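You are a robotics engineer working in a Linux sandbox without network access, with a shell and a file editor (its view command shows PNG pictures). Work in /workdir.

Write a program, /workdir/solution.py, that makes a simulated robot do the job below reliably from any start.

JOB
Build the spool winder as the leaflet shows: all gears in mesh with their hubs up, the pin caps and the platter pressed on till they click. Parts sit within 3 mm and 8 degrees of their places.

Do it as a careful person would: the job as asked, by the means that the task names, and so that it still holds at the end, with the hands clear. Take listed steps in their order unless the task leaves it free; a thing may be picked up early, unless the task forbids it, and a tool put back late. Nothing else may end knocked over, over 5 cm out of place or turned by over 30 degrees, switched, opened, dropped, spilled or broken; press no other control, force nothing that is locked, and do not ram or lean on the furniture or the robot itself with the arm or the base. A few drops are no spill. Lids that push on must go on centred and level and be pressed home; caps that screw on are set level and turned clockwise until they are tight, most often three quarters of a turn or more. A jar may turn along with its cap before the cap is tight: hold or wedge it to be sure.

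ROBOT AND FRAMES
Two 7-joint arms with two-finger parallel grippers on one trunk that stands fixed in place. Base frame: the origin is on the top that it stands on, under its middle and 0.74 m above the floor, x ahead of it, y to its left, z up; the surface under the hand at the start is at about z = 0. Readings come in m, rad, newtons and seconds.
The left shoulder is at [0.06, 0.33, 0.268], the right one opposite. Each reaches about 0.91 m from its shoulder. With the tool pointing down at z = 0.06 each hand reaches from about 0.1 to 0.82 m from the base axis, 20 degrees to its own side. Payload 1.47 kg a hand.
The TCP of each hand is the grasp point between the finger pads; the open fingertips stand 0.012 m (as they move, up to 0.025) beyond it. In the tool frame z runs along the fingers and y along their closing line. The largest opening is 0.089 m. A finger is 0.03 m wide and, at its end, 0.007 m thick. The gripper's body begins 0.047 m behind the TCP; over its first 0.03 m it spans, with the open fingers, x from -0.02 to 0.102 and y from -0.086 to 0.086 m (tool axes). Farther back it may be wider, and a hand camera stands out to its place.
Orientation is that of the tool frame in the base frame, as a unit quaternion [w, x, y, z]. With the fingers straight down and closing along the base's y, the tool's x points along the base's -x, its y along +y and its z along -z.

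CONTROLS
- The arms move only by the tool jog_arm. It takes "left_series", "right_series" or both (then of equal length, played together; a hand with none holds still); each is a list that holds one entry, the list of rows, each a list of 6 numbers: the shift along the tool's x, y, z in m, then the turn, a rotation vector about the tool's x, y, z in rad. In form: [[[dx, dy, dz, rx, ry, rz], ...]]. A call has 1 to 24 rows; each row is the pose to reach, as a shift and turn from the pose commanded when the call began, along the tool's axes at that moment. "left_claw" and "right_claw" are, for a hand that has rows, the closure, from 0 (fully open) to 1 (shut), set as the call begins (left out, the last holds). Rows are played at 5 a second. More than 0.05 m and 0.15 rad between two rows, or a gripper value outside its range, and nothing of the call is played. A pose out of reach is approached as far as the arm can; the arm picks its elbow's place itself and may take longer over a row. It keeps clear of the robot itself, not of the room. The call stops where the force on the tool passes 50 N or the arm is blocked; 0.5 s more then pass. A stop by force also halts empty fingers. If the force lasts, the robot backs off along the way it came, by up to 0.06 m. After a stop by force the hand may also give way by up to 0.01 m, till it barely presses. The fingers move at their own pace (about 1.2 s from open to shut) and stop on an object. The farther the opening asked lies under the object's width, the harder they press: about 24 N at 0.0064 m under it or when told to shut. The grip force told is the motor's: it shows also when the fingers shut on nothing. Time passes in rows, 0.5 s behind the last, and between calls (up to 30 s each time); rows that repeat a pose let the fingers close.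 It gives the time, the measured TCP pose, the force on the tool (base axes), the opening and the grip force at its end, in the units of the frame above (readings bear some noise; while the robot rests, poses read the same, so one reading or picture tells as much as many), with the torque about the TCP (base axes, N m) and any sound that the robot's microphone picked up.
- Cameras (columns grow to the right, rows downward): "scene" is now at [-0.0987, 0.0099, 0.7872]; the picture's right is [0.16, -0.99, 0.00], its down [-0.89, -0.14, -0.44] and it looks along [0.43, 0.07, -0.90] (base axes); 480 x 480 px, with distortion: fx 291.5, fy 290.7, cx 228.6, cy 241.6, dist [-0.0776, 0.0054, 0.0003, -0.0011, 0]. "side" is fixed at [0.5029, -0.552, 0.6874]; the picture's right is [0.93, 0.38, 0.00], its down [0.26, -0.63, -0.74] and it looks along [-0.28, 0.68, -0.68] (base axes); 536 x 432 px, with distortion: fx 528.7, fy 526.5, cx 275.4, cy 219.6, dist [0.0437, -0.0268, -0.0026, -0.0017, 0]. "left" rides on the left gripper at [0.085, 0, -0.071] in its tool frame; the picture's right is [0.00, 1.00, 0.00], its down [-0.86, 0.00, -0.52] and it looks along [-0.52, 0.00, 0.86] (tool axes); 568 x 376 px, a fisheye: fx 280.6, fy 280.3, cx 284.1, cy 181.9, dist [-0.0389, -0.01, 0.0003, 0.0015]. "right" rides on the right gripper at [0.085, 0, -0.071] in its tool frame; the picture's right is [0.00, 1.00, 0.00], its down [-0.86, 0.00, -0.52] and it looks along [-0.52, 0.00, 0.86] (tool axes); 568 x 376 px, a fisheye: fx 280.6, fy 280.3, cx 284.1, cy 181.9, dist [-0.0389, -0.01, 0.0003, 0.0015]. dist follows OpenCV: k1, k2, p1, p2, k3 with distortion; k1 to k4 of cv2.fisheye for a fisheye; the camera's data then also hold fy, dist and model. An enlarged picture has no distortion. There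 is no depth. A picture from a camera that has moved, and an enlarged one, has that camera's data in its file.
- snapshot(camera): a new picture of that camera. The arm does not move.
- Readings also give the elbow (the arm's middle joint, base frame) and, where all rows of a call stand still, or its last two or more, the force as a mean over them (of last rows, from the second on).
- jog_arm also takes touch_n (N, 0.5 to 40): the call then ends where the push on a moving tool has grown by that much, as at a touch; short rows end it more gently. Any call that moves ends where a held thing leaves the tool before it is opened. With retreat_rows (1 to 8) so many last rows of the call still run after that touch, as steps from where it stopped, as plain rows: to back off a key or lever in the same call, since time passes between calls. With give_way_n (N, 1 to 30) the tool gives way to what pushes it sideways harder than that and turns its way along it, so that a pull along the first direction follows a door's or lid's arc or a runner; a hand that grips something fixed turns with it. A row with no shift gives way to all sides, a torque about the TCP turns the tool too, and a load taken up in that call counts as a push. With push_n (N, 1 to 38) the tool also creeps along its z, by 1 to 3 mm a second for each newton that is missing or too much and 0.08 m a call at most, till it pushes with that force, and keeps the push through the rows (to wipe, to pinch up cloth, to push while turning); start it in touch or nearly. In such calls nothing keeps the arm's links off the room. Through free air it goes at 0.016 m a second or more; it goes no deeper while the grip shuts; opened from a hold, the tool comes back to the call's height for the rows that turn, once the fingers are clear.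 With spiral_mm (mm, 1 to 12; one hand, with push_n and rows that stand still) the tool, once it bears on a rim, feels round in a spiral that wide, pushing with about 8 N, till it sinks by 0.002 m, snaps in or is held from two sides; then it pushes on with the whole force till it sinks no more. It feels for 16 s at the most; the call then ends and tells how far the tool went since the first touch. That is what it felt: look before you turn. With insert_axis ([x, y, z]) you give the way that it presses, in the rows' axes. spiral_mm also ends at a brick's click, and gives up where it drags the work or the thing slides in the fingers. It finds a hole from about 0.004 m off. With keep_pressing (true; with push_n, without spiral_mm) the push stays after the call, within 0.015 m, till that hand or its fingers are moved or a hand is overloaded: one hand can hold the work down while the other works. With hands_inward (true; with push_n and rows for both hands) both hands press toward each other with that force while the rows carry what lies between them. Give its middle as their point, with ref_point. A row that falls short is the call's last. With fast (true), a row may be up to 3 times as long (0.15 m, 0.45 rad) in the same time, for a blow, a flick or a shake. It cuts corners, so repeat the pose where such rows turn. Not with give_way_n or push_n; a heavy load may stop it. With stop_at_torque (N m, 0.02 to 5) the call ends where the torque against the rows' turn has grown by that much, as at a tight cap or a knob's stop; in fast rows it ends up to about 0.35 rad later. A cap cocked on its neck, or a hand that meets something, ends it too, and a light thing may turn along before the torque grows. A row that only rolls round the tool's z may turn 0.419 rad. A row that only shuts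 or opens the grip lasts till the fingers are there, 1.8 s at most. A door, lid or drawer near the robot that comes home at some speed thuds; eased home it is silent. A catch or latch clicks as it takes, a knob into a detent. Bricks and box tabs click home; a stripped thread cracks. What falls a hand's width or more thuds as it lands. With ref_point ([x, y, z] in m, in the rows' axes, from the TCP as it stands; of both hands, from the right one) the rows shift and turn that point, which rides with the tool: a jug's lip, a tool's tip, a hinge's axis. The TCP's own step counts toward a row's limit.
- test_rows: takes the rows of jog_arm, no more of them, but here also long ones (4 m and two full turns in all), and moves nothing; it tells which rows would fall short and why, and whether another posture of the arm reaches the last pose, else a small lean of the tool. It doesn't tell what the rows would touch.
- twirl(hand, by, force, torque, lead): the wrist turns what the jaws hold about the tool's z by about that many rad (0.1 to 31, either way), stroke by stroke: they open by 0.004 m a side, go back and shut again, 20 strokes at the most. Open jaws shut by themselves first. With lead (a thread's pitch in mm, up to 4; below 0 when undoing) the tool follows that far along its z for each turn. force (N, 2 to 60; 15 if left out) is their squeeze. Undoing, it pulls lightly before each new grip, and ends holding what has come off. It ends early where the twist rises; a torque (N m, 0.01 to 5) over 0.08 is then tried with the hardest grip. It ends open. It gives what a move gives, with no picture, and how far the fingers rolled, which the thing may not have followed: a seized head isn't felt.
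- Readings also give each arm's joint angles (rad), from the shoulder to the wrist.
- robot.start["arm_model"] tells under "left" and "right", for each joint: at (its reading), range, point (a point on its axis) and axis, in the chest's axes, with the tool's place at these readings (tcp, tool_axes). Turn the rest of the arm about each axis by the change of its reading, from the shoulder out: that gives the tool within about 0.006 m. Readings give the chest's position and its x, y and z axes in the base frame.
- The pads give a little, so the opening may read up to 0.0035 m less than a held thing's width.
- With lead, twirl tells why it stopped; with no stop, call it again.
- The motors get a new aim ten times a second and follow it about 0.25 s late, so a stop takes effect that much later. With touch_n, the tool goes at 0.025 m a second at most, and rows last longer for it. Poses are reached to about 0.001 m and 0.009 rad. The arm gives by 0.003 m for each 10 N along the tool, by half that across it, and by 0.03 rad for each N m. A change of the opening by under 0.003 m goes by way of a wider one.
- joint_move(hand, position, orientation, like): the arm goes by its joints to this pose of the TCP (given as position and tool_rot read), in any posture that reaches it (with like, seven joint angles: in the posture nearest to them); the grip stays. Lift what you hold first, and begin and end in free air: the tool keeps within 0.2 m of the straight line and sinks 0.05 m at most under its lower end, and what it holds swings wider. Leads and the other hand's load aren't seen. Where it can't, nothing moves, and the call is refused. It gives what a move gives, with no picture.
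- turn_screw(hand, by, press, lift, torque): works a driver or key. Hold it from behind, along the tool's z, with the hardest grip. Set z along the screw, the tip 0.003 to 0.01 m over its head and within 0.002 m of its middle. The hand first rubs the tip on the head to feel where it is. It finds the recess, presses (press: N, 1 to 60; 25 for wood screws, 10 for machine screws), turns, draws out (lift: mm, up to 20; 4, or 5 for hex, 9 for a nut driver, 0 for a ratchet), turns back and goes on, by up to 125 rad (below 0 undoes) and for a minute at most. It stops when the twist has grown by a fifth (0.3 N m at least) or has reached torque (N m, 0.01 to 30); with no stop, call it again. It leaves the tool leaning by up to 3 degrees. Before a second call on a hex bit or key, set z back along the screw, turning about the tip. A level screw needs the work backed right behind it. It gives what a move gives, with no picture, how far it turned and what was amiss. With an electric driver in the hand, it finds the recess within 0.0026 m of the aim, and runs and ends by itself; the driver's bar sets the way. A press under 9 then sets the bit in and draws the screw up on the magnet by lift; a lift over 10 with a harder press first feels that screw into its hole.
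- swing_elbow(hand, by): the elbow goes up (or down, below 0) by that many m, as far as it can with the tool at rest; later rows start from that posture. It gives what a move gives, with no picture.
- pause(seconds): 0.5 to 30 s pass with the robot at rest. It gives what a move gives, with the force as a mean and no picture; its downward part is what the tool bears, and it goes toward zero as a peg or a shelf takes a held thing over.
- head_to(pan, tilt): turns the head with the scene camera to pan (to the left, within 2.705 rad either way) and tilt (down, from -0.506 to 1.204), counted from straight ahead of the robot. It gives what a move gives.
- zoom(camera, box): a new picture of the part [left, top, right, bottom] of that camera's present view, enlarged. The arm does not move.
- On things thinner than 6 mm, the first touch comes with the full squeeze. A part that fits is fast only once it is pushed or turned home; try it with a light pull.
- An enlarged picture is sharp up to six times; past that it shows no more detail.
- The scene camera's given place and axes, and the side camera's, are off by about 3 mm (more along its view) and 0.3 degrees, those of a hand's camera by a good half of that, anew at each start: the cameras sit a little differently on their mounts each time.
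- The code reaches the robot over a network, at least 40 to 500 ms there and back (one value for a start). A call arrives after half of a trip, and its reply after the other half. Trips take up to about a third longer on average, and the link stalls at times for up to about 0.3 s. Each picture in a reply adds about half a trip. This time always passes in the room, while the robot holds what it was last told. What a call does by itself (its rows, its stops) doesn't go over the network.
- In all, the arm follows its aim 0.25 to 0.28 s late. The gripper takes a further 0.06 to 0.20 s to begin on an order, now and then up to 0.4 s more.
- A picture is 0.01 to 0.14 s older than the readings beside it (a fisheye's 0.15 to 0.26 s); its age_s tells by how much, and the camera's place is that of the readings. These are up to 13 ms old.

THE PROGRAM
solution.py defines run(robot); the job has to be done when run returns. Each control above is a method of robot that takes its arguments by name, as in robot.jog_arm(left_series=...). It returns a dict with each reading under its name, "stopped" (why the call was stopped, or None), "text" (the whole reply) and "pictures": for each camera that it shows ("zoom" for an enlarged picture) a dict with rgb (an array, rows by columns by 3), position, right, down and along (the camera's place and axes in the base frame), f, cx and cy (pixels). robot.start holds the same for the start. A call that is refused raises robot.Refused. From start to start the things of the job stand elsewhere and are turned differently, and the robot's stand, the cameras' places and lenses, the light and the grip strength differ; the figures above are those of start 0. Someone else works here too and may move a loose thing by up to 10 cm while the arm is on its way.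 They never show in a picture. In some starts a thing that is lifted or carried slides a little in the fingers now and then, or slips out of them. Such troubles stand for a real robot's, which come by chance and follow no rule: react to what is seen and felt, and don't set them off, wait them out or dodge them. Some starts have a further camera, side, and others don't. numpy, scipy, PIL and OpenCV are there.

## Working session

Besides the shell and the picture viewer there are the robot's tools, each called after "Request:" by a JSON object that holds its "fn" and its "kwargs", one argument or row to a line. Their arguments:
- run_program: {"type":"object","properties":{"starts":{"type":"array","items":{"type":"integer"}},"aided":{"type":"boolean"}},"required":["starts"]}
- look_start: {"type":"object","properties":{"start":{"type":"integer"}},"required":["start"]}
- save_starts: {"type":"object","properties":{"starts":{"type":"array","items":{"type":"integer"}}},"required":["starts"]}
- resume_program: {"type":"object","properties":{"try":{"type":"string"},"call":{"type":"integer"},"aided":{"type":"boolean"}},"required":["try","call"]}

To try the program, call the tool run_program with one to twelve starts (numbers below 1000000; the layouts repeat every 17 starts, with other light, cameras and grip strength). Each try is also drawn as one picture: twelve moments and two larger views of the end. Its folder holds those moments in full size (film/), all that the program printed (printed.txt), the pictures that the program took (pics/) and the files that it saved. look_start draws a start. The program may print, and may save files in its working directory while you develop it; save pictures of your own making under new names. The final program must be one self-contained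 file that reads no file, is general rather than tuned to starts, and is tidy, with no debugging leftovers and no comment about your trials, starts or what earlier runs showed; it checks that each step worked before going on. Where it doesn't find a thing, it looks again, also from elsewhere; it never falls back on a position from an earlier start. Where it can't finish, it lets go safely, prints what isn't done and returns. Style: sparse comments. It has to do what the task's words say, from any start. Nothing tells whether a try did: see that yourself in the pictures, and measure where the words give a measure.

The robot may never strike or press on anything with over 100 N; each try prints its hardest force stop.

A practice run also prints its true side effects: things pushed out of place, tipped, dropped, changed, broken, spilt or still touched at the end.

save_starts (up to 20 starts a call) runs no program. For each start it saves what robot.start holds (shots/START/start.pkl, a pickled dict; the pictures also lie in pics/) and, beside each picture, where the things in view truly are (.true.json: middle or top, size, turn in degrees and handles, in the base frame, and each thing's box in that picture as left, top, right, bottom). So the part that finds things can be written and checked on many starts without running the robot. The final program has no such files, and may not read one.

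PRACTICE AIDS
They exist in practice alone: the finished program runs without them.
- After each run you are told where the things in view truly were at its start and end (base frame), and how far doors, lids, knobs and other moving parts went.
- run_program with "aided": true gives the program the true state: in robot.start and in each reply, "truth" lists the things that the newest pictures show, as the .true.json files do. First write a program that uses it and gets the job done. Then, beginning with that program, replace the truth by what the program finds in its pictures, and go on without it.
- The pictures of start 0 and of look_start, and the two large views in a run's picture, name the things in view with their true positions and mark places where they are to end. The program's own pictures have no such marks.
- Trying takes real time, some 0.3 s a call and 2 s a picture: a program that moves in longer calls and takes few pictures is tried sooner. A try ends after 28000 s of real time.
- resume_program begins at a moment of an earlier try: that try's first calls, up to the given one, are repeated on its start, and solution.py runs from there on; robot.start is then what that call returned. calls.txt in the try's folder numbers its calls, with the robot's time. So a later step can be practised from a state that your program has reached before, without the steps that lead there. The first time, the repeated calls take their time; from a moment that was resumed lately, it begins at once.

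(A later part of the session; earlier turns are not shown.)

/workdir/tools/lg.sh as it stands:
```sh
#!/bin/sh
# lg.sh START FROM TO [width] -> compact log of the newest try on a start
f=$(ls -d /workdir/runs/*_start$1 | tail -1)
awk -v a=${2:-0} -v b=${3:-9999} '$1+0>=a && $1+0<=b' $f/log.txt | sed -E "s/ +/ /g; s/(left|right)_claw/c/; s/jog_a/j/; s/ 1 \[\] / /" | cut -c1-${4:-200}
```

```bash
cd /workdir && cat runs/019_start34/printed.txt | tail -20; tools/lg.sh 34 60 140 200 | head -90
```

```text
[102] bush: no way was found for the left arm
[110] bush: no way was found for the left arm
[118] bush: no way was found for the left arm
[126] bush: no way was found for the left arm
[134] bush: no way was found for the left arm
[141] bush: no way was found for the left arm
[148] bush: no way was found for the left arm
[156] bush: no way was found for the left arm
[156] not done: 1 x bush
[156] not done: 3 x planet gear
[156] not done: 3 x pin cap
[156] not done: 1 x ring gear
[156] not done: 1 x platter
[156] calls 156 time 157.4 cpu 24
 60 63 j r 1 [0. 0. 0.] {'c': 1.0} -> [225.6 207.9 34.3] F [0.2, 0.7, 0.4] w 0.0118 23.9 q [ 0.6 0.8 0.8 1.8 -0.7 0.9 1.4] 
 61 65 j r 7 [ 0. 0. -135.8] -> [225.1 207.6 171. ] F [0.1, -0.3, 0.2] w 0.0118 24.0 q [ 0.5 0.6 1. 1.7 -0.5 1.1 1.3] 
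 61 65 == approach right load 6.1 (284.9 6.2 88.3 y41.5 t179.7) [ 1.02 -0.14 -0.04 2.37 -0. 0.91 0.26]
 62 66 joint r -> [259.3 101.7 144.5] F [0.0, 0.0, 0.6] w 0.0118 23.6 q [ 0.8 0.2 0.5 2. -0.2 1. 0.8] 
 63 68 joint r -> [284.7 5.7 170.4] F [0.0, 0.7, -0.9] w 0.0118 23.8 q [ 1. -0.1 -0. 2.4 0. 0.9 0.3] 
 64 68 fit base (303.9 23.2 -1.0 y41.5 t0.0) q0.64
 64 68 fit base (303.9 23.2 0.0 y41.5 t0.0) q0.65
 64 68 fit sun gear (304.1 22.7 54.0 y89.1 t0.0) q0.40
 64 68 grasp0 (-0.2 -0.1 34.3 y15.1 t179.7) TRUE [286. 7. 146.] y49.0 t0 z0.136
 65 68 fit bush (283.1 4.6 134.6 y26.5 t0.9) q0.59
 65 68 grasp (-1.9 -0.1 35.8 y15.1 t179.1) [283.22 4.68 144.57] TRUE [287. 7. 146.] y49.0 t0 z0.136
 66 70 j r 7 [-3.13 -0.12 47.15] -> [282.3 4.3 122.9] F [-0.4, 0.3, -0.2] w 0.0118 24.3 q [ 1. -0.1 0. 2.5 0. 0.7 0.3] 
 67 70 fit base (303.5 22.8 -0.1 y41.3 t0.0) q0.65
 67 70 fit base (303.5 22.8 0.0 y41.3 t0.0) q0.65
 67 70 fit sun gear (303.8 22.5 54.0 y88.7 t0.0) q0.37
 67 70 grasp0 (-1.9 -0.1 35.8 y15.1 t179.1) TRUE [284. 6. 98.] y49.0 t1 z0.088
 68 70 fit bush (281.1 3.1 87.0 y26.4 t0.1) q0.59
 68 70 grasp (-2.2 0.2 35.9 y15.1 t179.1) [281.08 3.09 97. ] TRUE [284. 6. 99.] y49.0 t1 z0.089
 69 72 j r 2 [-0.3 -0.33 -0.05] -> [282.3 4.3 123. ] F [0.0, -0.3, 0.0] w 0.0118 24.1 q [ 1. -0.1 0. 2.5 0. 0.7 0.3] 
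 70 76 j r 19 [-0.53 0.14 36. ] {'touch_n': 6} -> [282. 3.8 88.1] F [-0.8, -2.5, 3.2] w 0.0118 23.8 q [1. 0. 0. 2.5 0. 0.6 0.3] 
 70 76 short -1.8 [-0.16 -0.38]
 71 78 j r 1 [0. 0. 0.] {'c': 0.81} -> [281.9 3.9 88. ] F [0.1, 0.3, 0.3] w 0.0164 0.1 q [1. 0. 0. 2.5 0. 0.6 0.3] 
 72 80 j r 5 [ 0. -0. -20.] -> [282.2 4.1 107.1] F [0.4, -0.7, 0.1] w 0.0164 0.0 q [ 1. -0. 0. 2.5 0. 0.7 0.3] 
 73 81 j r 4 [ -0. 0. -63.1] -> [280.9 3.8 170.7] F [0.2, -0.3, -0.6] w 0.0164 0.0 q [ 1. -0.2 0. 2.4 0. 0.9 0.3] 
 74 81 fit base (303.4 22.7 -0.7 y41.3 t0.0) q0.68
 74 81 fit base (303.5 22.8 0.0 y41.3 t0.0) q0.64
 74 81 fit sun gear (303.7 22.4 54.0 y88.6 t0.0) q0.41
 74 81 fit bush (280.9 3.0 54.1 y26.3 t0.0) q0.44
 74 81 ===== bush
 74 81 == approach right 8.3 (117.7 1.0 34.2 y0.0 t180.0) [ 1.4 -0.38 0. 2.59 0. 0.93 1.4 ]
 75 84 joint r -> [117.2 0.6 170.5] F [-0.5, -0.3, -0.1] w 0.0164 0.0 q [ 1.4 -0.4 0. 2.6 0. 0.9 1.4] 
 76 84 fit bush (114.9 0.8 0.0 y0.0 t0.0) q0.58
 77 87 j r 8 [ -2.8 0.28 117.8 ] {'c': 0.73} -> [114.3 1.4 52.5] F [0.0, 0.0, 0.2] w 0.0242 0.1 q [ 1.3 -0.1 0.1 2.7 0. 0.5 1.4] 
 78 87 fit bush (115.6 1.2 -0.0 y0.0 t0.0) q0.64
 79 89 j r 5 [ 0.76 -0.42 18. ] {'touch_n': 5} -> [115.2 1.6 33.7] F [-0.3, 0.2, -0.4] w 0.0242 0.1 q [ 1.3 -0. 0.1 2.7 -0. 0.4 1.4] 
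 80 90 j r 1 [0. 0. 0.] {'c': 1.0} -> [115.1 1.6 34.7] F [0.6, 0.1, 0.1] w 0.0118 24.0 q [ 1.3 -0. 0.1 2.7 -0. 0.4 1.4] 
 81 92 j r 7 [ 0. 0. -135.8] -> [115.6 0.9 170.2] F [-0.5, -0.2, -0.3] w 0.0118 24.1 q [ 1.3 -0.4 0.1 2.6 0. 0.9 1.4] 
 81 92 == approach right load 5.8 (297.9 52.8 88.7 y-78.7 t179.8) [ 1.51 0.01 -0.5 2.21 0. 0.93 2.39]
 82 94 joint r -> [298.1 53.3 169.7] F [0.5, 0.5, 0.1] w 0.0118 24.0 q [ 1.4 0. -0.3 2.2 0. 0.9 2.4] 
 83 94 fit base (305.1 27.2 -0.6 y41.4 t0.0) q0.68
 83 94 fit base (305.1 27.2 0.0 y41.4 t0.0) q0.67
 83 94 fit sun gear (305.4 27.2 54.0 y85.8 t0.0) q0.40
 83 94 grasp0 (0.4 0.5 34.7 y0.0 t179.8) TRUE [298. 51. 145.] y174.0 t0 z0.135
 84 94 fit bush (297.5 54.7 134.0 y-78.6 t1.2) q0.58
 84 94 grasp (-1.4 0.3 35.7 y0.0 t178.9) [297.57 54.51 144.01] TRUE [298. 51. 146.] y174.0 t0 z0.136
 85 97 j r 7 [-2.65 -2.25 47.28] -> [299.4 55.4 123. ] F [-0.3, 0.2, -0.4] w 0.0118 23.9 q [ 1.4 0.1 -0.3 2.2 0. 0.8 2.4] 
 86 97 fit base (305.0 27.1 -0.2 y41.3 t0.0) q0.67
 86 97 fit base (305.0 27.1 0.0 y41.3 t0.0) q0.67
 86 97 fit sun gear (305.3 27.2 54.0 y85.9 t0.0) q0.40
 86 97 grasp0 (-1.4 0.3 35.7 y0.0 t178.9) TRUE [300. 53. 98.] y174.0 t1 z0.088
 87 97 fit bush (299.3 56.0 87.4 y-78.4 t0.2) q0.63
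 87 97 grasp (-1.1 0.2 35.6 y0.0 t178.8) [299.3 55.96 97.42] TRUE [300. 53. 98.] y174.0 t1 z0.088
 88 98 j r 2 [-0.21 0.27 0.13] -> [299.5 55.5 123.2] F [-0.3, 0.2, 0.1] w 0.0118 23.6 q [ 1.4 0.1 -0.3 2.2 0. 0.8 2.4] 
 89 103 j r 19 [-0.69 0.24 35.99] {'touch_n': 6} -> [298.8 56.4 88.7] F [-0.9, -0.1, 4.6] w 0.0118 23.9 q [ 1.4 0.2 -0.4 2.3 0.1 0.7 2.3] 
 89 103 short -0.9 [-0.41 0.38]
 90 104 j r 1 [0. 0. 0.] {'c': 0.81} -> [298.8 56.2 88.6] F [-0.3, -0.9, 0.1] w 0.0167 0.0 q [ 1.4 0.2 -0.4 2.3 0.1 0.7 2.3] 
 91 106 j r 5 [ 0. 0. -20.] -> [299. 56.4 106.2] F [0.0, -0.7, -0.7] w 0.0167 0.0 q [ 1.4 0.1 -0.4 2.3 0.1 0.8 2.3] 
 92 107 j r 4 [ -0. -0. -63.42] -> [297.7 57.1 170.4] F [0.4, 0.5, 0.1] w 0.0167 0.1 q [ 1.4 0. -0.4 2.2 -0. 0.9 2.4] 
 93 107 fit base (305.0 27.4 0.4 y41.3 t0.0) q0.74
 93 107 fit base (305.0 27.4 0.0 y41.3 t0.0) q0.74
 93 107 fit sun gear (305.2 27.4 54.0 y85.7 t0.0) q0.42
 93 107 fit bush (299.1 56.8 54.1 y-78.7 t0.0) q0.43
 93 107 ===== bush
 93 107 == approach left 12.3 (145.3 -237.4 34.2 y0.0 t180.0) [-0.64 0.62 -0.99 1.66 0.55 1.17 -1.77]
 94 111 joint r -> [ 349.7 -330. 604. ] F [0.1, -0.1, -0.6] w 0.0167 0.0 q [ 0. -0.7 -0. 1.7 0. 1.6 -0. ] 
 95 113 joint l -> [ 389.6 -150.6 519.3] F [0.2, -0.4, 0.3] w 0.0208 0.1 q [ 0.9 0. 0.2 1.4 -0.2 1.1 0.6] 
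 96 113 joint_move REFUSED it found no way there; nothing moved [ 0.64 0.62 0.99 1.66 -0.55 1.17 1.77]
 97 115 joint l -> [ 311.9 -181.4 266.6] F [-0.4, 0.0, 0.4] w 0.0208 0.0 q [ 0.6 0.3 0.7 1.6 -0.4 1.2 1.3] 
 98 115 joint_move REFUSED it found no way there; nothing moved [ 0.64 0.62 0.99 1.66 -0.55 1.17 1.77]
 99 116 joint l -> [407.4 -66.1 339.9] F [-0.1, 0.8, 0.1] w 0.0208 0.1 q [ 0.4 0.1 0.6 1.7 -0.3 1.3 1.1] 
 100 116 joint_move REFUSED it found no way there; nothing moved [ 0.64 0.62 0.99 1.66 -0.55 1.17 1.77]
 101 118 joint l -> [450.5 69.7 433.2] F [-0.3, -0.3, -0.2] w 0.0208 0.1 q [ 0.3 -0.2 0.4 1.7 -0.2 1.4 0.7] 
 102 118 joint_move REFUSED it found no way there; nothing moved [ 0.64 0.62 0.99 1.66 -0.55 1.17 1.77]
 102 118 !! bush: no way was found for the left arm
 102 118 ===== bush
 102 118 == approach left 12.2 (145.3 -237.4 34.2 y0.0 t180.0) [-0.64 0.62 -0.99 1.66 0.55 1.17 -1.77]
 103 118 joint_move REFUSED it found no way there; nothing moved [ 0.64 0.62 0.99 1.66 -0.55 1.17 1.77]
 104 119 joint l -> [445.1 162.5 499. ] F [0.2, -0.8, 0.2] w 0.0208 0.0 q [ 0.2 -0.3 0.3 1.7 -0.2 1.5 0.5] 
 105 121 joint l -> [393.6 -80.6 317.3] F [0.0, 0.4, -0.5] w 0.0208 0.1 q [ 0.4 0.1 0.6 1.7 -0.4 1.3 1.1] 
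 106 121 joint_move REFUSED it found no way there; nothing moved [ 0.64 0.62 0.99 1.66 -0.55 1.17 1.77]
 107 122 joint l -> [426.2 -20.7 364.9] F [-0.1, 0.2, 0.3] w 0.0208 0.1 q [ 0.3 0. 0.6 1.7 -0.3 1.4 1. ] 
 108 122 joint_move REFUSED it found no way there; nothing moved [ 0.64 0.62 0.99 1.66 -0.55 1.17 1.77]
 109 124 joint l -> [445.4 12.7 392.1] F [-0.3, 0.9, 0.9] w 0.0208 0.0 q [ 0.3 -0. 0.5 1.7 -0.3 1.4 0.9] 
 110 124 joint_move REFUSED it found no way there; nothing moved [ 0.64 0.62 0.99 1.66 -0.55 1.17 1.77]
 110 124 !! bush: no way was found for the left arm
 110 124 ===== bush
 110 124 == approach left 12.5 (145.3 -237.4 34.2 y0.0 t180.0) [-0.64 0.62 -0.99 1.66 0.55 1.17 -1.77]
 111 124 joint_move REFUSED it found no way there; nothing moved [ 0.64 0.62 0.99 1.66 -0.55 1.17 1.77]
 112 125 joint l -> [437.8 194.7 521.6] F [0.7, 0.1, 0.2] w 0.0208 0.1 q [ 0.2 -0.4 0.2 1.7 -0.1 1.5 0.4] 
 113 127 joint l -> [404.7 -65.1 328.6] F [-0.1, 0.7, -0.2] w 0.0208 0.1 q [ 0.4 0.1 0.6 1.7 -0.3 1.3 1.1] 
```

View /workdir/runs/019_start34/film.png

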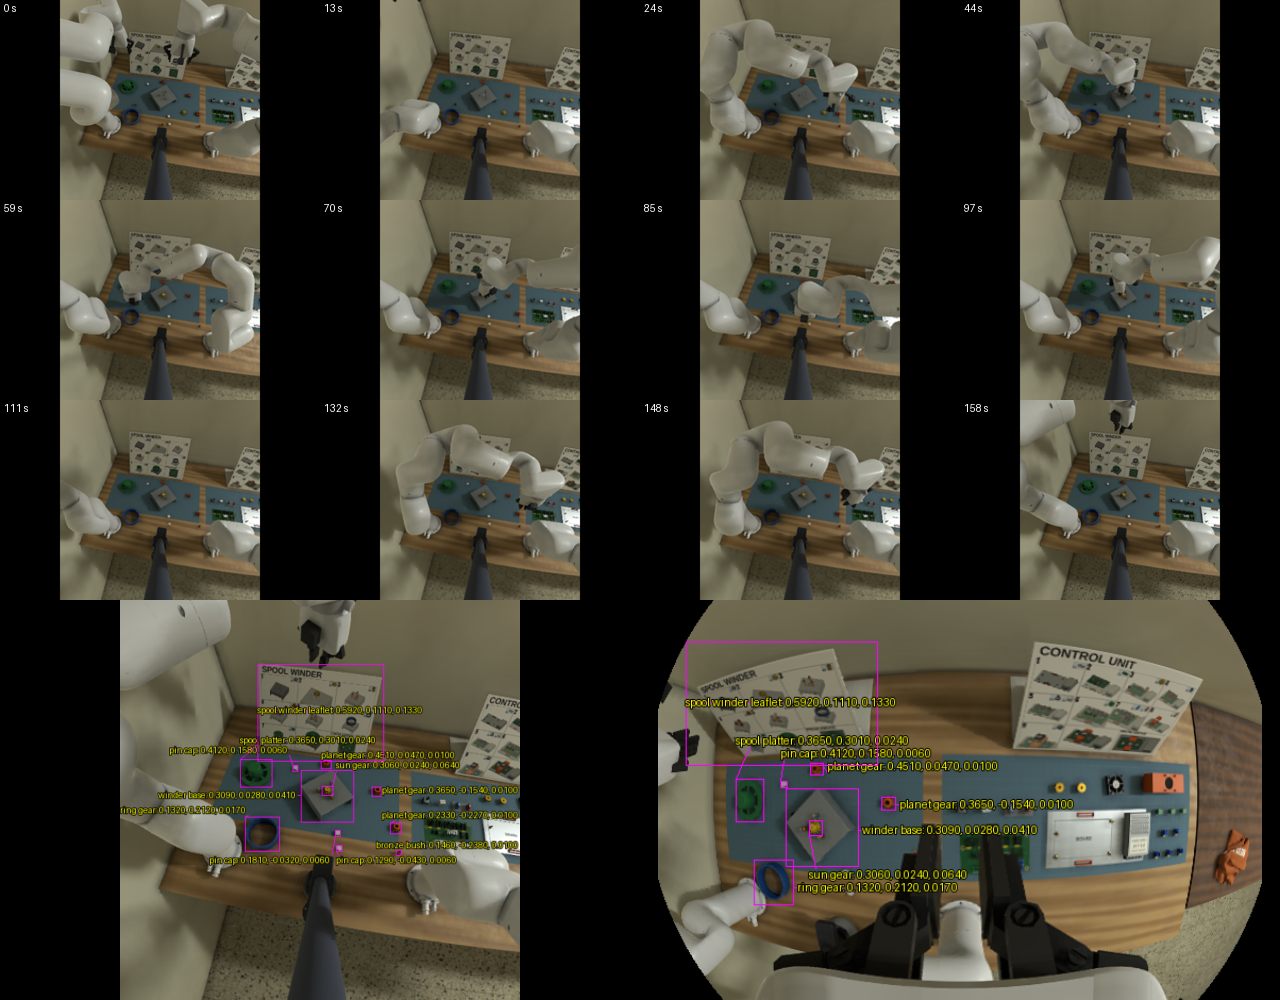

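```bash
cd /workdir && cat runs/019_start35/printed.txt; tools/lg.sh 35 250 275 220 | head -70
```

```text
[258] pin cap: the pin cap does not sit in the fingers as it did
[263] pin cap: the pin cap does not sit in the fingers as it did
[350] ring gear: no way was found for the left arm
[350] ring gear: no way was found for the left arm
[350] ring gear: no way was found for the left arm
[350] ring gear: no way was found for the left arm
[350] ring gear: no way was found for the left arm
[402] calls 402 time 549.7 cpu 131
 250 298 j l 8 [-0.17 -0.12 15. ] {'touch_n': 6} -> [408.7 378.5 108.2] F [0.4, 0.3, 0.6] w 0.0181 28.0 q [-0.1 -0.2 -0. 2.6 0. 0.7 -0.6] TOUCH 
 251 300 j l 4 [-1.04 0.34 7.02] {'touch_n': 6} -> [409. 378.5 108. ] F [0.9, 0.2, 1.1] w 0.0177 27.2 q [-0.1 -0.2 -0. 2.6 0. 0.7 -0.6] TOUCH 
 251 300 short 3.8 [ 1.34 -0.03]
 252 302 j l 7 [0. 0. 0.] {'push_n': 8} -> [409.5 378.4 107.6] F [0.4, -0.6, 7.4] w 0.0177 27.9 q [-0.1 -0.2 -0. 2.6 0. 0.7 -0.6] 
 253 304 j l 7 [0. 0. 0.] {'push_n': 12} -> [411.1 378.3 106.2] F [1.0, -0.8, 12.9] w 0.0177 28.1 q [-0.1 -0.2 -0. 2.6 0. 0.7 -0.6] 
 254 306 j l 7 [0. 0. 0.] {'push_n': 18} -> [413.2 377.2 101.3] F [2.3, -2.9, 16.4] w 0.0177 28.1 q [-0.1 -0.2 -0. 2.6 0. 0.7 -0.6] 
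 255 307 j l 4 [ 0.4 0.03 -14.88] -> [408.7 377.7 105.8] F [0.0, 0.3, 0.0] w 0.0177 27.4 q [-0.1 -0.2 -0. 2.6 0. 0.7 -0.6] 
 256 308 j l 3 [ 4.42 -1.35 -10.35] -> [412.8 376.8 116.2] F [0.5, -0.6, 0.1] w 0.0177 27.4 q [-0.1 -0.2 -0. 2.6 0. 0.7 -0.6] 
 257 308 fit base (378.7 393.0 0.2 y-84.9 t0.0) q0.77
 257 308 fit base (378.4 393.0 0.0 y-84.8 t0.0) q0.79
 257 308 fit sun gear (378.9 393.2 54.0 y81.5 t0.0) q0.42
 257 308 fit planet gear (405.1 381.0 53.8 y123.5 t0.0) q0.40
 257 308 fit planet gear (377.7 422.4 53.9 y73.1 t0.0) q0.34
 257 308 fit planet gear (353.5 376.5 54.0 y-25.0 t0.0) q0.46
 257 308 grasp0 (-1.9 -1.1 29.1 y-0.2 t179.2) TRUE [413. 377. 98.] y124.0 t39 z0.085
 258 308 fit pin cap (411.3 378.8 86.6 y-24.7 t1.5) q0.24
 258 308 !! pin cap: the pin cap does not sit in the fingers as it did
 259 311 j l 5 [ -0. 0. -20.] -> [412.7 376.8 136. ] F [-0.2, 0.4, -0.7] w 0.0177 27.7 q [-0.1 -0.3 -0. 2.6 0. 0.8 -0.6] 
 260 312 j l 2 [ 0. 0. -33.82] -> [411.9 378.1 170.5] F [-0.6, 0.2, -0.1] w 0.0177 27.7 q [-0.1 -0.3 -0. 2.6 0. 0.9 -0.6] 
 260 312 ===== pin cap
 260 312 == approach left load 3.2 (406.8 379.0 104.2 y-25.1 t179.2) [ 0.1 -0.34 0.05 2.56 0. 0.92 0.58]
 261 314 joint l -> [406.9 380.1 170.1] F [-0.7, 0.2, 0.1] w 0.0177 27.4 q [-0.1 -0.3 -0. 2.6 0. 0.9 -0.6] 
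 262 314 fit base (378.1 393.1 0.4 y-84.9 t0.0) q0.78
 262 314 fit base (377.9 393.2 0.0 y-84.8 t0.0) q0.77
 262 314 fit sun gear (378.2 393.3 54.0 y82.2 t0.0) q0.50
 262 314 fit planet gear (404.2 381.0 53.8 y124.1 t0.0) q0.47
 262 314 fit planet gear (376.1 422.9 53.9 y66.3 t0.0) q0.38
 262 314 fit planet gear (353.9 376.5 54.0 y-25.5 t0.0) q0.39
 262 314 grasp0 (-1.9 -1.1 29.1 y-0.2 t179.2) TRUE [407. 380. 152.] y123.0 t39 z0.139
 263 314 fit pin cap (407.1 381.4 140.8 y-24.7 t0.3) q0.19
 263 314 !! pin cap: the pin cap does not sit in the fingers as it did
 263 314 == approach left load 5.4 (381.0 139.1 29.2 y-120.2 t179.2) [-0.59 -0.24 0.06 2.47 0. 0.92 1.57]
 264 320 joint l -> [382.7 139.6 170.5] F [-0.7, -0.4, 0.7] w 0.0177 27.6 q [ 0.6 -0.2 -0. 2.5 -0. 0.9 -1.6] 
 264 320 grasp0 (-1.9 -1.1 29.1 y-0.2 t179.2) TRUE [383. 140. 152.] y28.0 t40 z0.14
 265 320 fit pin cap (382.0 138.5 141.8 y-120.0 t0.5) q0.24
 266 322 j l 9 [ 0.17 0.12 125.83] -> [382.2 139. 44.1] F [-0.5, 0.5, -0.1] w 0.0177 28.3 q [ 0.6 0.1 -0. 2.6 0. 0.5 -1.6] 
 267 325 j l 11 [-0.25 -0.18 22. ] {'touch_n': 3} -> [381. 138.6 28.6] F [-0.8, 0.3, -0.2] w 0.0177 27.9 q [ 0.6 0.1 -0. 2.6 0. 0.4 -1.6] TOUCH 
 268 326 j l 1 [0. 0. 0.] {'c': 0.74} -> [380.7 139.3 28.5] F [-0.2, -1.0, -0.4] w 0.0235 0.0 q [ 0.6 0.1 -0. 2.6 0. 0.4 -1.6] 
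 269 328 j l 5 [ 0. 0. -20.] -> [382.6 138.9 49.5] F [0.4, -0.2, 0.5] w 0.0235 0.0 q [ 0.6 0. -0. 2.6 0. 0.5 -1.6] 
 270 330 j l 7 [ 0. -0. -121.4] -> [383.2 139.2 170.7] F [0.7, 0.0, 0.1] w 0.0235 0.1 q [ 0.6 -0.2 -0. 2.5 0. 0.9 -1.6] 
 270 330 ===== pin cap
 270 330 == approach left 3.0 (382.5 140.0 27.1 y-60.0 t180.0) [-0.53 -0.24 0. 2.47 0. 0.91 0.51]
 271 334 joint l -> [382.8 140.1 169.9] F [-0.2, 0.3, -0.4] w 0.0235 0.1 q [ 0.5 -0.2 0. 2.5 0. 0.9 -0.5] 
 272 334 fit pin cap (382.5 143.6 -0.1 y-120.0 t0.0) q0.68
 273 336 j l 9 [ -3.14 -1.83 125.95] {'c': 0.66} -> [382.8 142.9 44.2] F [0.3, 0.4, 0.3] w 0.0295 0.2 q [ 0.5 0.1 0. 2.6 -0. 0.5 -0.5] 
 274 336 fit pin cap (382.5 143.2 -0.2 y-120.0 t0.0) q0.67
 275 338 j l 5 [ 0.39 0.19 17. ] {'touch_n': 5} -> [383.9 143.4 27.1] F [1.0, -0.1, 0.0] w 0.0295 0.0 q [ 0.5 0.1 0. 2.6 -0. 0.4 -0.5] 
```

```bash
cd /workdir && tools/lg.sh 35 228 251 220 | grep -v "fit planet\|fit sun" | head -70; tools/lg.sh 35 276 300 220 | grep -v "fit planet\|fit sun"
```

```text
 228 264 fit base (377.8 392.6 -0.1 y-84.8 t0.0) q0.76
 228 264 fit base (377.8 392.6 0.0 y-84.8 t0.0) q0.76
 228 264 grasp0 (-0.4 -0.9 36.2 y52.2 t179.8) TRUE [354. 375. 97.] y-146.0 t0 z0.088
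 229 264 grasp (-0.4 -0.8 36.3 y52.2 t179.7) [353.08 376.12 96.35] TRUE [354. 376. 97.] y-146.0 t0 z0.088
 230 266 j l 2 [ 0.1 -0.14 -0.16] -> [354.1 375.7 123.5] F [-0.4, 0.5, -0.6] w 0.0208 27.7 q [-0.1 -0.4 -0. 2.8 -0. 0.8 0.3] 
 231 271 j l 18 [ 0.17 -0.1 36. ] {'touch_n': 6} -> [354.8 375.3 89.5] F [-0.4, 0.0, 0.9] w 0.0208 27.5 q [-0.1 -0.3 -0. 2.8 -0. 0.7 0.3] TOUCH 
 231 271 short -0.8 [0.69 0.34]
 232 272 j l 1 [0. 0. 0.] {'c': 0.71} -> [354. 374.7 89.6] F [-0.2, 0.1, -0.1] w 0.0257 0.0 q [-0.1 -0.3 -0. 2.8 -0. 0.7 0.3] 
 233 273 j l 4 [ -0. 0. -20.] -> [355.3 374.4 109.2] F [-0.4, 0.0, 0.4] w 0.0257 0.1 q [-0.1 -0.4 -0. 2.8 -0. 0.7 0.3] 
 234 274 j l 4 [ 0. 0. -60.5] -> [355.5 374.7 169.7] F [-0.7, -0.2, 0.3] w 0.0257 0.0 q [-0.1 -0.5 -0. 2.7 -0. 1. 0.3] 
 235 274 fit base (377.3 392.3 -0.9 y-84.8 t0.0) q0.77
 235 274 fit base (377.4 392.4 0.0 y-84.8 t0.0) q0.68
 235 274 ===== pin cap
 235 274 == approach left 3.1 (285.3 97.2 27.1 y0.0 t180.0) [-0.8 -0.43 0. 2.63 0. 0.94 -0.8 ]
 236 279 joint l -> [284.9 96.9 170.1] F [0.2, -0.4, 0.4] w 0.0257 0.0 q [ 0.8 -0.4 0. 2.6 0. 0.9 0.8] 
 237 279 fit pin cap (278.4 96.7 -0.0 y0.0 t0.0) q0.66
 238 282 j l 9 [ -6.82 0.5 125.95] {'c': 0.66} -> [278.1 98. 44. ] F [0.2, -0.3, 0.6] w 0.0295 0.0 q [ 0.8 -0.1 0.1 2.8 0. 0.5 0.8] 
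 239 282 fit pin cap (278.9 96.7 -0.0 y0.0 t0.0) q0.67
 240 283 j l 5 [ 0.45 0.05 17. ] {'touch_n': 5} -> [279.5 96.5 27.2] F [0.1, 0.2, -0.5] w 0.0295 0.0 q [ 0.8 -0. 0.1 2.8 0. 0.4 0.8] 
 241 285 j l 1 [0. 0. 0.] {'c': 1.0} -> [279.4 96.5 27.2] F [0.2, 0.8, 0.3] w 0.0181 27.5 q [ 0.8 -0. 0.1 2.8 0. 0.4 0.8] 
 242 287 j l 8 [ 0. 0. -142.95] -> [278.2 96.8 171.8] F [-0.6, 0.1, 0.3] w 0.0181 27.9 q [ 0.8 -0.5 0. 2.6 0. 0.9 0.8] 
 242 287 == approach left load 4.0 (405.0 379.5 102.2 y-25.0 t179.8) [ 0.13 -0.34 0.01 2.56 0. 0.92 0.58]
 243 290 joint l -> [405.2 379.7 170.7] F [-0.3, 0.2, 0.3] w 0.0181 27.4 q [-0.1 -0.3 -0. 2.6 -0. 0.9 -0.6] 
 244 290 fit base (378.8 392.5 0.2 y-84.8 t0.0) q0.81
 244 290 fit base (378.7 392.5 0.0 y-84.8 t0.0) q0.80
 244 290 grasp0 (-0.6 -0.2 27.2 y-0.2 t179.8) TRUE [405. 380. 149.] y117.0 t0 z0.143
 245 290 fit pin cap (404.2 381.0 141.9 y-24.8 t0.3) q0.55
 245 290 grasp (-1.6 -0.9 28.8 y-0.2 t179.4) [404.25 380.99 147.88] TRUE [405. 379. 149.] y117.0 t0 z0.143
 246 294 j l 8 [ 1.96 -0.04 54.18] -> [406.7 378.5 116. ] F [-0.7, 0.0, -0.2] w 0.0181 28.2 q [-0.1 -0.2 -0. 2.6 0. 0.7 -0.6] 
 247 294 fit base (379.3 392.5 -0.0 y-84.8 t0.0) q0.83
 247 294 fit base (379.3 392.5 0.0 y-84.8 t0.0) q0.83
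 247 294 grasp0 (-1.6 -0.9 28.8 y-0.2 t179.4) TRUE [407. 378. 95.] y117.0 t0 z0.089
 248 294 fit pin cap (405.5 380.1 86.8 y-24.8 t0.4) q0.53
 248 294 grasp (-1.9 -1.1 29.1 y-0.2 t179.2) [405.52 380.05 92.84] TRUE [407. 378. 95.] y117.0 t0 z0.089
 249 296 j l 2 [ 0.87 -0.21 -0.34] -> [408.1 378.4 116.3] F [0.7, 0.3, 0.3] w 0.0181 28.1 q [-0.1 -0.2 -0. 2.6 0. 0.7 -0.6] 
 250 298 j l 8 [-0.17 -0.12 15. ] {'touch_n': 6} -> [408.7 378.5 108.2] F [0.4, 0.3, 0.6] w 0.0181 28.0 q [-0.1 -0.2 -0. 2.6 0. 0.7 -0.6] TOUCH 
 251 300 j l 4 [-1.04 0.34 7.02] {'touch_n': 6} -> [409. 378.5 108. ] F [0.9, 0.2, 1.1] w 0.0177 27.2 q [-0.1 -0.2 -0. 2.6 0. 0.7 -0.6] TOUCH 
 251 300 short 3.8 [ 1.34 -0.03]
 276 339 j l 1 [0. 0. 0.] {'c': 1.0} -> [383.8 143.4 27.1] F [-0.1, 0.3, 0.3] w 0.0181 27.9 q [ 0.5 0.1 0. 2.6 -0. 0.4 -0.5] 
 277 341 j l 8 [ 0. 0. -142.95] -> [382. 143. 169.9] F [0.6, -0.4, 0.1] w 0.0181 27.4 q [ 0.5 -0.3 0.1 2.5 0. 0.9 -0.5] 
 277 341 == approach left load 4.7 (376.4 422.7 102.1 y-84.7 t179.9) [ 0.28 -0.41 0.01 2.61 0. 0.93 1.76]
 278 344 joint l -> [376.3 422.6 170.5] F [0.4, -0.3, 0.7] w 0.0181 27.8 q [-0.3 -0.4 -0. 2.6 -0. 0.9 -1.8] 
 279 344 fit base (379.1 392.4 -0.4 y-84.9 t0.0) q0.77
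 279 344 fit base (379.1 392.4 0.0 y-84.9 t0.0) q0.76
 279 344 grasp0 (-0.5 1.2 27.1 y60.2 t179.9) TRUE [376. 422. 150.] y11.0 t0 z0.143
 280 344 fit pin cap (377.2 423.5 142.8 y-144.6 t1.1) q0.53
 280 344 grasp (-0.7 -1.0 27.7 y60.2 t179.1) [377.22 423.35 148.76] TRUE [377. 422. 150.] y11.0 t0 z0.144
 281 348 j l 8 [ 0.7 1.06 55.26] -> [375.6 421.9 115.1] F [-0.8, 0.2, -0.4] w 0.0181 28.0 q [-0.3 -0.3 -0. 2.7 0. 0.7 -1.8] 
 282 348 fit base (379.0 391.9 -0.3 y-84.9 t0.0) q0.75
 282 348 fit base (379.0 391.9 0.0 y-84.9 t0.0) q0.74
 282 348 grasp0 (-0.7 -1.0 27.7 y60.2 t179.1) TRUE [376. 422. 94.] y11.0 t1 z0.088
 283 348 fit pin cap (376.4 422.4 87.3 y-144.7 t0.5) q0.53
 283 348 grasp (-0.8 -0.7 27.8 y60.2 t178.8) [376.42 422.36 93.26] TRUE [376. 422. 94.] y11.0 t1 z0.088
 284 351 j l 2 [ 0.48 0.01 -0.09] -> [376.3 421.4 115.3] F [0.3, 0.5, 0.5] w 0.0181 28.0 q [-0.3 -0.3 -0. 2.7 0. 0.7 -1.8] 
 285 353 j l 8 [-0.27 0.14 15. ] {'touch_n': 6} -> [375.3 422. 102.3] F [-1.9, 1.8, 0.8] w 0.0181 28.2 q [-0.2 -0.3 -0. 2.7 0. 0.7 -1.8] TOUCH 
 285 353 short -0.5 [-0.12 0.56]
 286 355 j l 7 [0. 0. 0.] {'push_n': 8} -> [375.7 421.9 101.9] F [-5.1, 3.1, 9.2] w 0.0181 27.7 q [-0.2 -0.3 -0. 2.7 0. 0.7 -1.8] 
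 287 357 j l 7 [0. 0. 0.] {'push_n': 12} -> [375.5 422. 101.1] F [-5.5, 2.7, 12.6] w 0.0181 27.6 q [-0.2 -0.3 -0. 2.7 0. 0.7 -1.8] {'heard': 'snap'}
 288 359 j l 1 [0. 0. 0.] {'c': 0.74} -> [375.3 422. 101. ] F [-0.2, 0.6, 0.1] w 0.0229 0.1 q [-0.2 -0.3 -0. 2.7 0. 0.7 -1.8] 
 289 360 j l 4 [ 0. 0. -20.] -> [375.5 420.9 115.5] F [-0.7, 0.0, 0.2] w 0.0229 0.0 q [-0.2 -0.3 -0. 2.7 0. 0.7 -1.8] 
 290 361 j l 2 [-1.38 -0. -5.63] -> [375.3 422.7 121.8] F [0.5, 0.3, -0.3] w 0.0229 0.1 q [-0.2 -0.3 -0. 2.7 0. 0.8 -1.8] 
 291 362 j l 3 [ 0. -0. -48.9] -> [373.6 423.3 170.2] F [0.0, 0.3, -0.2] w 0.0229 0.1 q [-0.2 -0.4 -0.1 2.6 0. 0.9 -1.8] 
 292 362 fit base (379.1 392.0 -0.2 y-84.9 t0.0) q0.78
 292 362 fit base (379.1 392.0 0.0 y-84.9 t0.0) q0.77
 292 362 fit pin cap (376.4 421.8 74.2 y-144.9 t0.0) q0.76
 292 362 ===== pin cap
 292 362 == approach left 3.2 (316.5 148.8 27.1 y-135.0 t180.0) [-0.62 -0.47 -0. 2.66 0. 0.95 1.74]
 293 367 joint l -> [316.3 148.2 169.8] F [0.1, -0.6, 0.5] w 0.0229 0.0 q [ 0.6 -0.5 -0. 2.7 -0. 0.9 -1.7] 
 294 367 fit pin cap (311.8 146.9 -0.1 y0.0 t0.0) q0.69
 295 369 j l 9 [ 4.63 1.97 125.95] {'c': 0.66} -> [311.5 147.4 44. ] F [0.5, 1.6, 0.2] w 0.0301 0.0 q [ 0.6 -0.1 0. 2.8 -0. 0.4 -1.7] 
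 296 369 fit pin cap (311.9 147.2 0.1 y0.0 t0.0) q0.63
 297 371 j l 5 [-0.34 0.17 17. ] {'touch_n': 5} -> [312. 147.1 27.3] F [0.5, -0.1, 0.2] w 0.0301 0.1 q [ 0.6 -0.1 0. 2.8 -0. 0.4 -1.7] 
 298 372 j l 1 [0. 0. 0.] {'c': 1.0} -> [311.9 147.1 27.2] F [0.3, -0.3, -0.5] w 0.0183 27.8 q [ 0.6 -0.1 0. 2.8 -0. 0.4 -1.7] 
 299 374 j l 8 [ 0. 0. -142.95] -> [311.6 147. 170.3] F [0.7, 0.1, 0.0] w 0.0183 27.6 q [ 0.6 -0.5 0. 2.7 0. 1. -1.7] 
 299 374 == approach left load 3.7 (406.5 379.3 102.2 y-24.9 t179.9) [ 0.15 -0.33 -0.01 2.55 -0. 0.92 0.58]
 300 377 joint l -> [407.5 379.3 170.8] F [0.5, -0.3, 0.0] w 0.0183 27.5 q [-0.1 -0.3 0. 2.5 -0. 0.9 -0.6] 
```

```bash
cd /workdir && cat tools/vw.py | head -40; cat tools/plan.py
```

```text
import sys,pickle,glob,cv2,numpy as np,argparse
from lib import mont,folder
p=argparse.ArgumentParser();p.add_argument('run');p.add_argument('calls',nargs='*');p.add_argument('-c',type=int,default=4);p.add_argument('-s',type=int,default=450);p.add_argument('-n',action='store_true');p.add_argument('-g',type=float,default=1.2)
a=p.parse_args()
V=pickle.load(open(folder(a.run)+'/views.pkl','rb'))
want=set()
for c in a.calls:
    x=list(map(int,c.split('-')));want|=set(range(x[0],x[-1]+1))
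ims=[]
for v in V:
    if want and v['call'] not in want: continue
    im=cv2.imdecode(v['png'],1);k=a.s/im.shape[1];im=cv2.resize(im,None,fx=k,fy=k,interpolation=cv2.INTER_AREA if k<1 else cv2.INTER_CUBIC)
    if not a.n:
        for m in v['marks']:
            for u in m[3]: im[int((u[1]+.5)*k),int((u[0]+.5)*k)]=(255,0,255)
    cv2.putText(im,'%d '%v['call']+' '.join('%s %.2f'%(m[0][:6],m[2]) for m in v['marks'][:5]),(3,12),0,.42,(0,255,255),1);ims.append(im)
mont(ims,'/workdir/v/m.png',a.c,gain=a.g)
# kinematic mock: runs the real job logic with perfect sight
import sys; sys.path[:0]=['/workdir/tools']
from lib import *
import lib
class Mock:
    Refused=KeyError
    def __init__(s,n): s.start=pickle.load(open(f'/workdir/shots/{n}/start.pkl','rb'))
def one(n):
    b=Builder(Mock(n)); log=[]; N=[0]
    def swing(a,q): a.joints=np.array(q); a.aim=a.pose=tool_pose(a.shoulder,a.joints); N[0]+=1
    def jog(a,goal=None,opening=None,**k):
        if goal is not None: a.aim=a.pose=goal
        if opening is not None: a.opening=opening or b.next_step().shape.grip_width
        a.sounds.append('snap')
    Arm.swing=swing; Arm.jog=jog
    b.see_part=b.see_base=b.see_load=lambda *a:None
    b.confirm=lambda a,p:b.fitted.append(p)
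    b.stand_back()
    for sh,p in true_parts(n):
        if sh is BASE: b.base=Part(sh,p); b.base_known=True
        else: b.loose.append(Part(sh,p))
    T={t['name']:t for t in truth(n)}; L=T['spool winder leaflet']; c=L['centre']; dy=round((c[1]-.111)/.05)*.05; dx=round((c[0]-.592)/.05)*.05
    class R: near,far,right,left=.177+dx,.477+dx,-.24+dy,.425+dy
    b.room=R; fx=c[0]-.0965-.21*abs(np.cos(np.radians(L['yaw'])))
    b.bounds=[wall(.485+dy),leaflet(np.array([[fx,c[1]-.22,0],[fx,c[1]+.22,0]])),box(np.eye(4),(.19+dx,-1,0),(.42+dx,-.315+dy,.04))]
    ap=b.approach
    def approach(st):
        k=N[0]; log.append('%s%s%.0f'%('>' if st.arm.load else ' '+b.next_step().shape.name.split()[-1 if b.next_step().shape is CAP else 0][:4]+':',st.arm.side[0].upper(),st.cost))
        ap(st); lean=180-np.degrees(tilt_of(st.goal))
        log[-1]+=('/%.0f'%lean if lean>1 else '')+('q%.1f'%st.joints[4] if abs(st.joints[4])>.6 else '')+('(%d)'%(N[0]-k) if N[0]-k>3 else '')
    b.approach=approach; t=time.time()
    try:
        while step:=b.next_step(): b.mount(b.fetch(step),step)
    except Trouble as e: log.append(' !!! %s %s'%(e,[origin(p.pose)[:2] for p in b.loose if p.shape is step.shape]))
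    return '%d %.0fs'%(n,time.time()-t)+''.join(log)
if __name__=='__main__':
    from multiprocessing import Pool
    for r in Pool(2).imap(one,list(map(int,sys.argv[1:])) or range(17)): print(r,flush=True)
```

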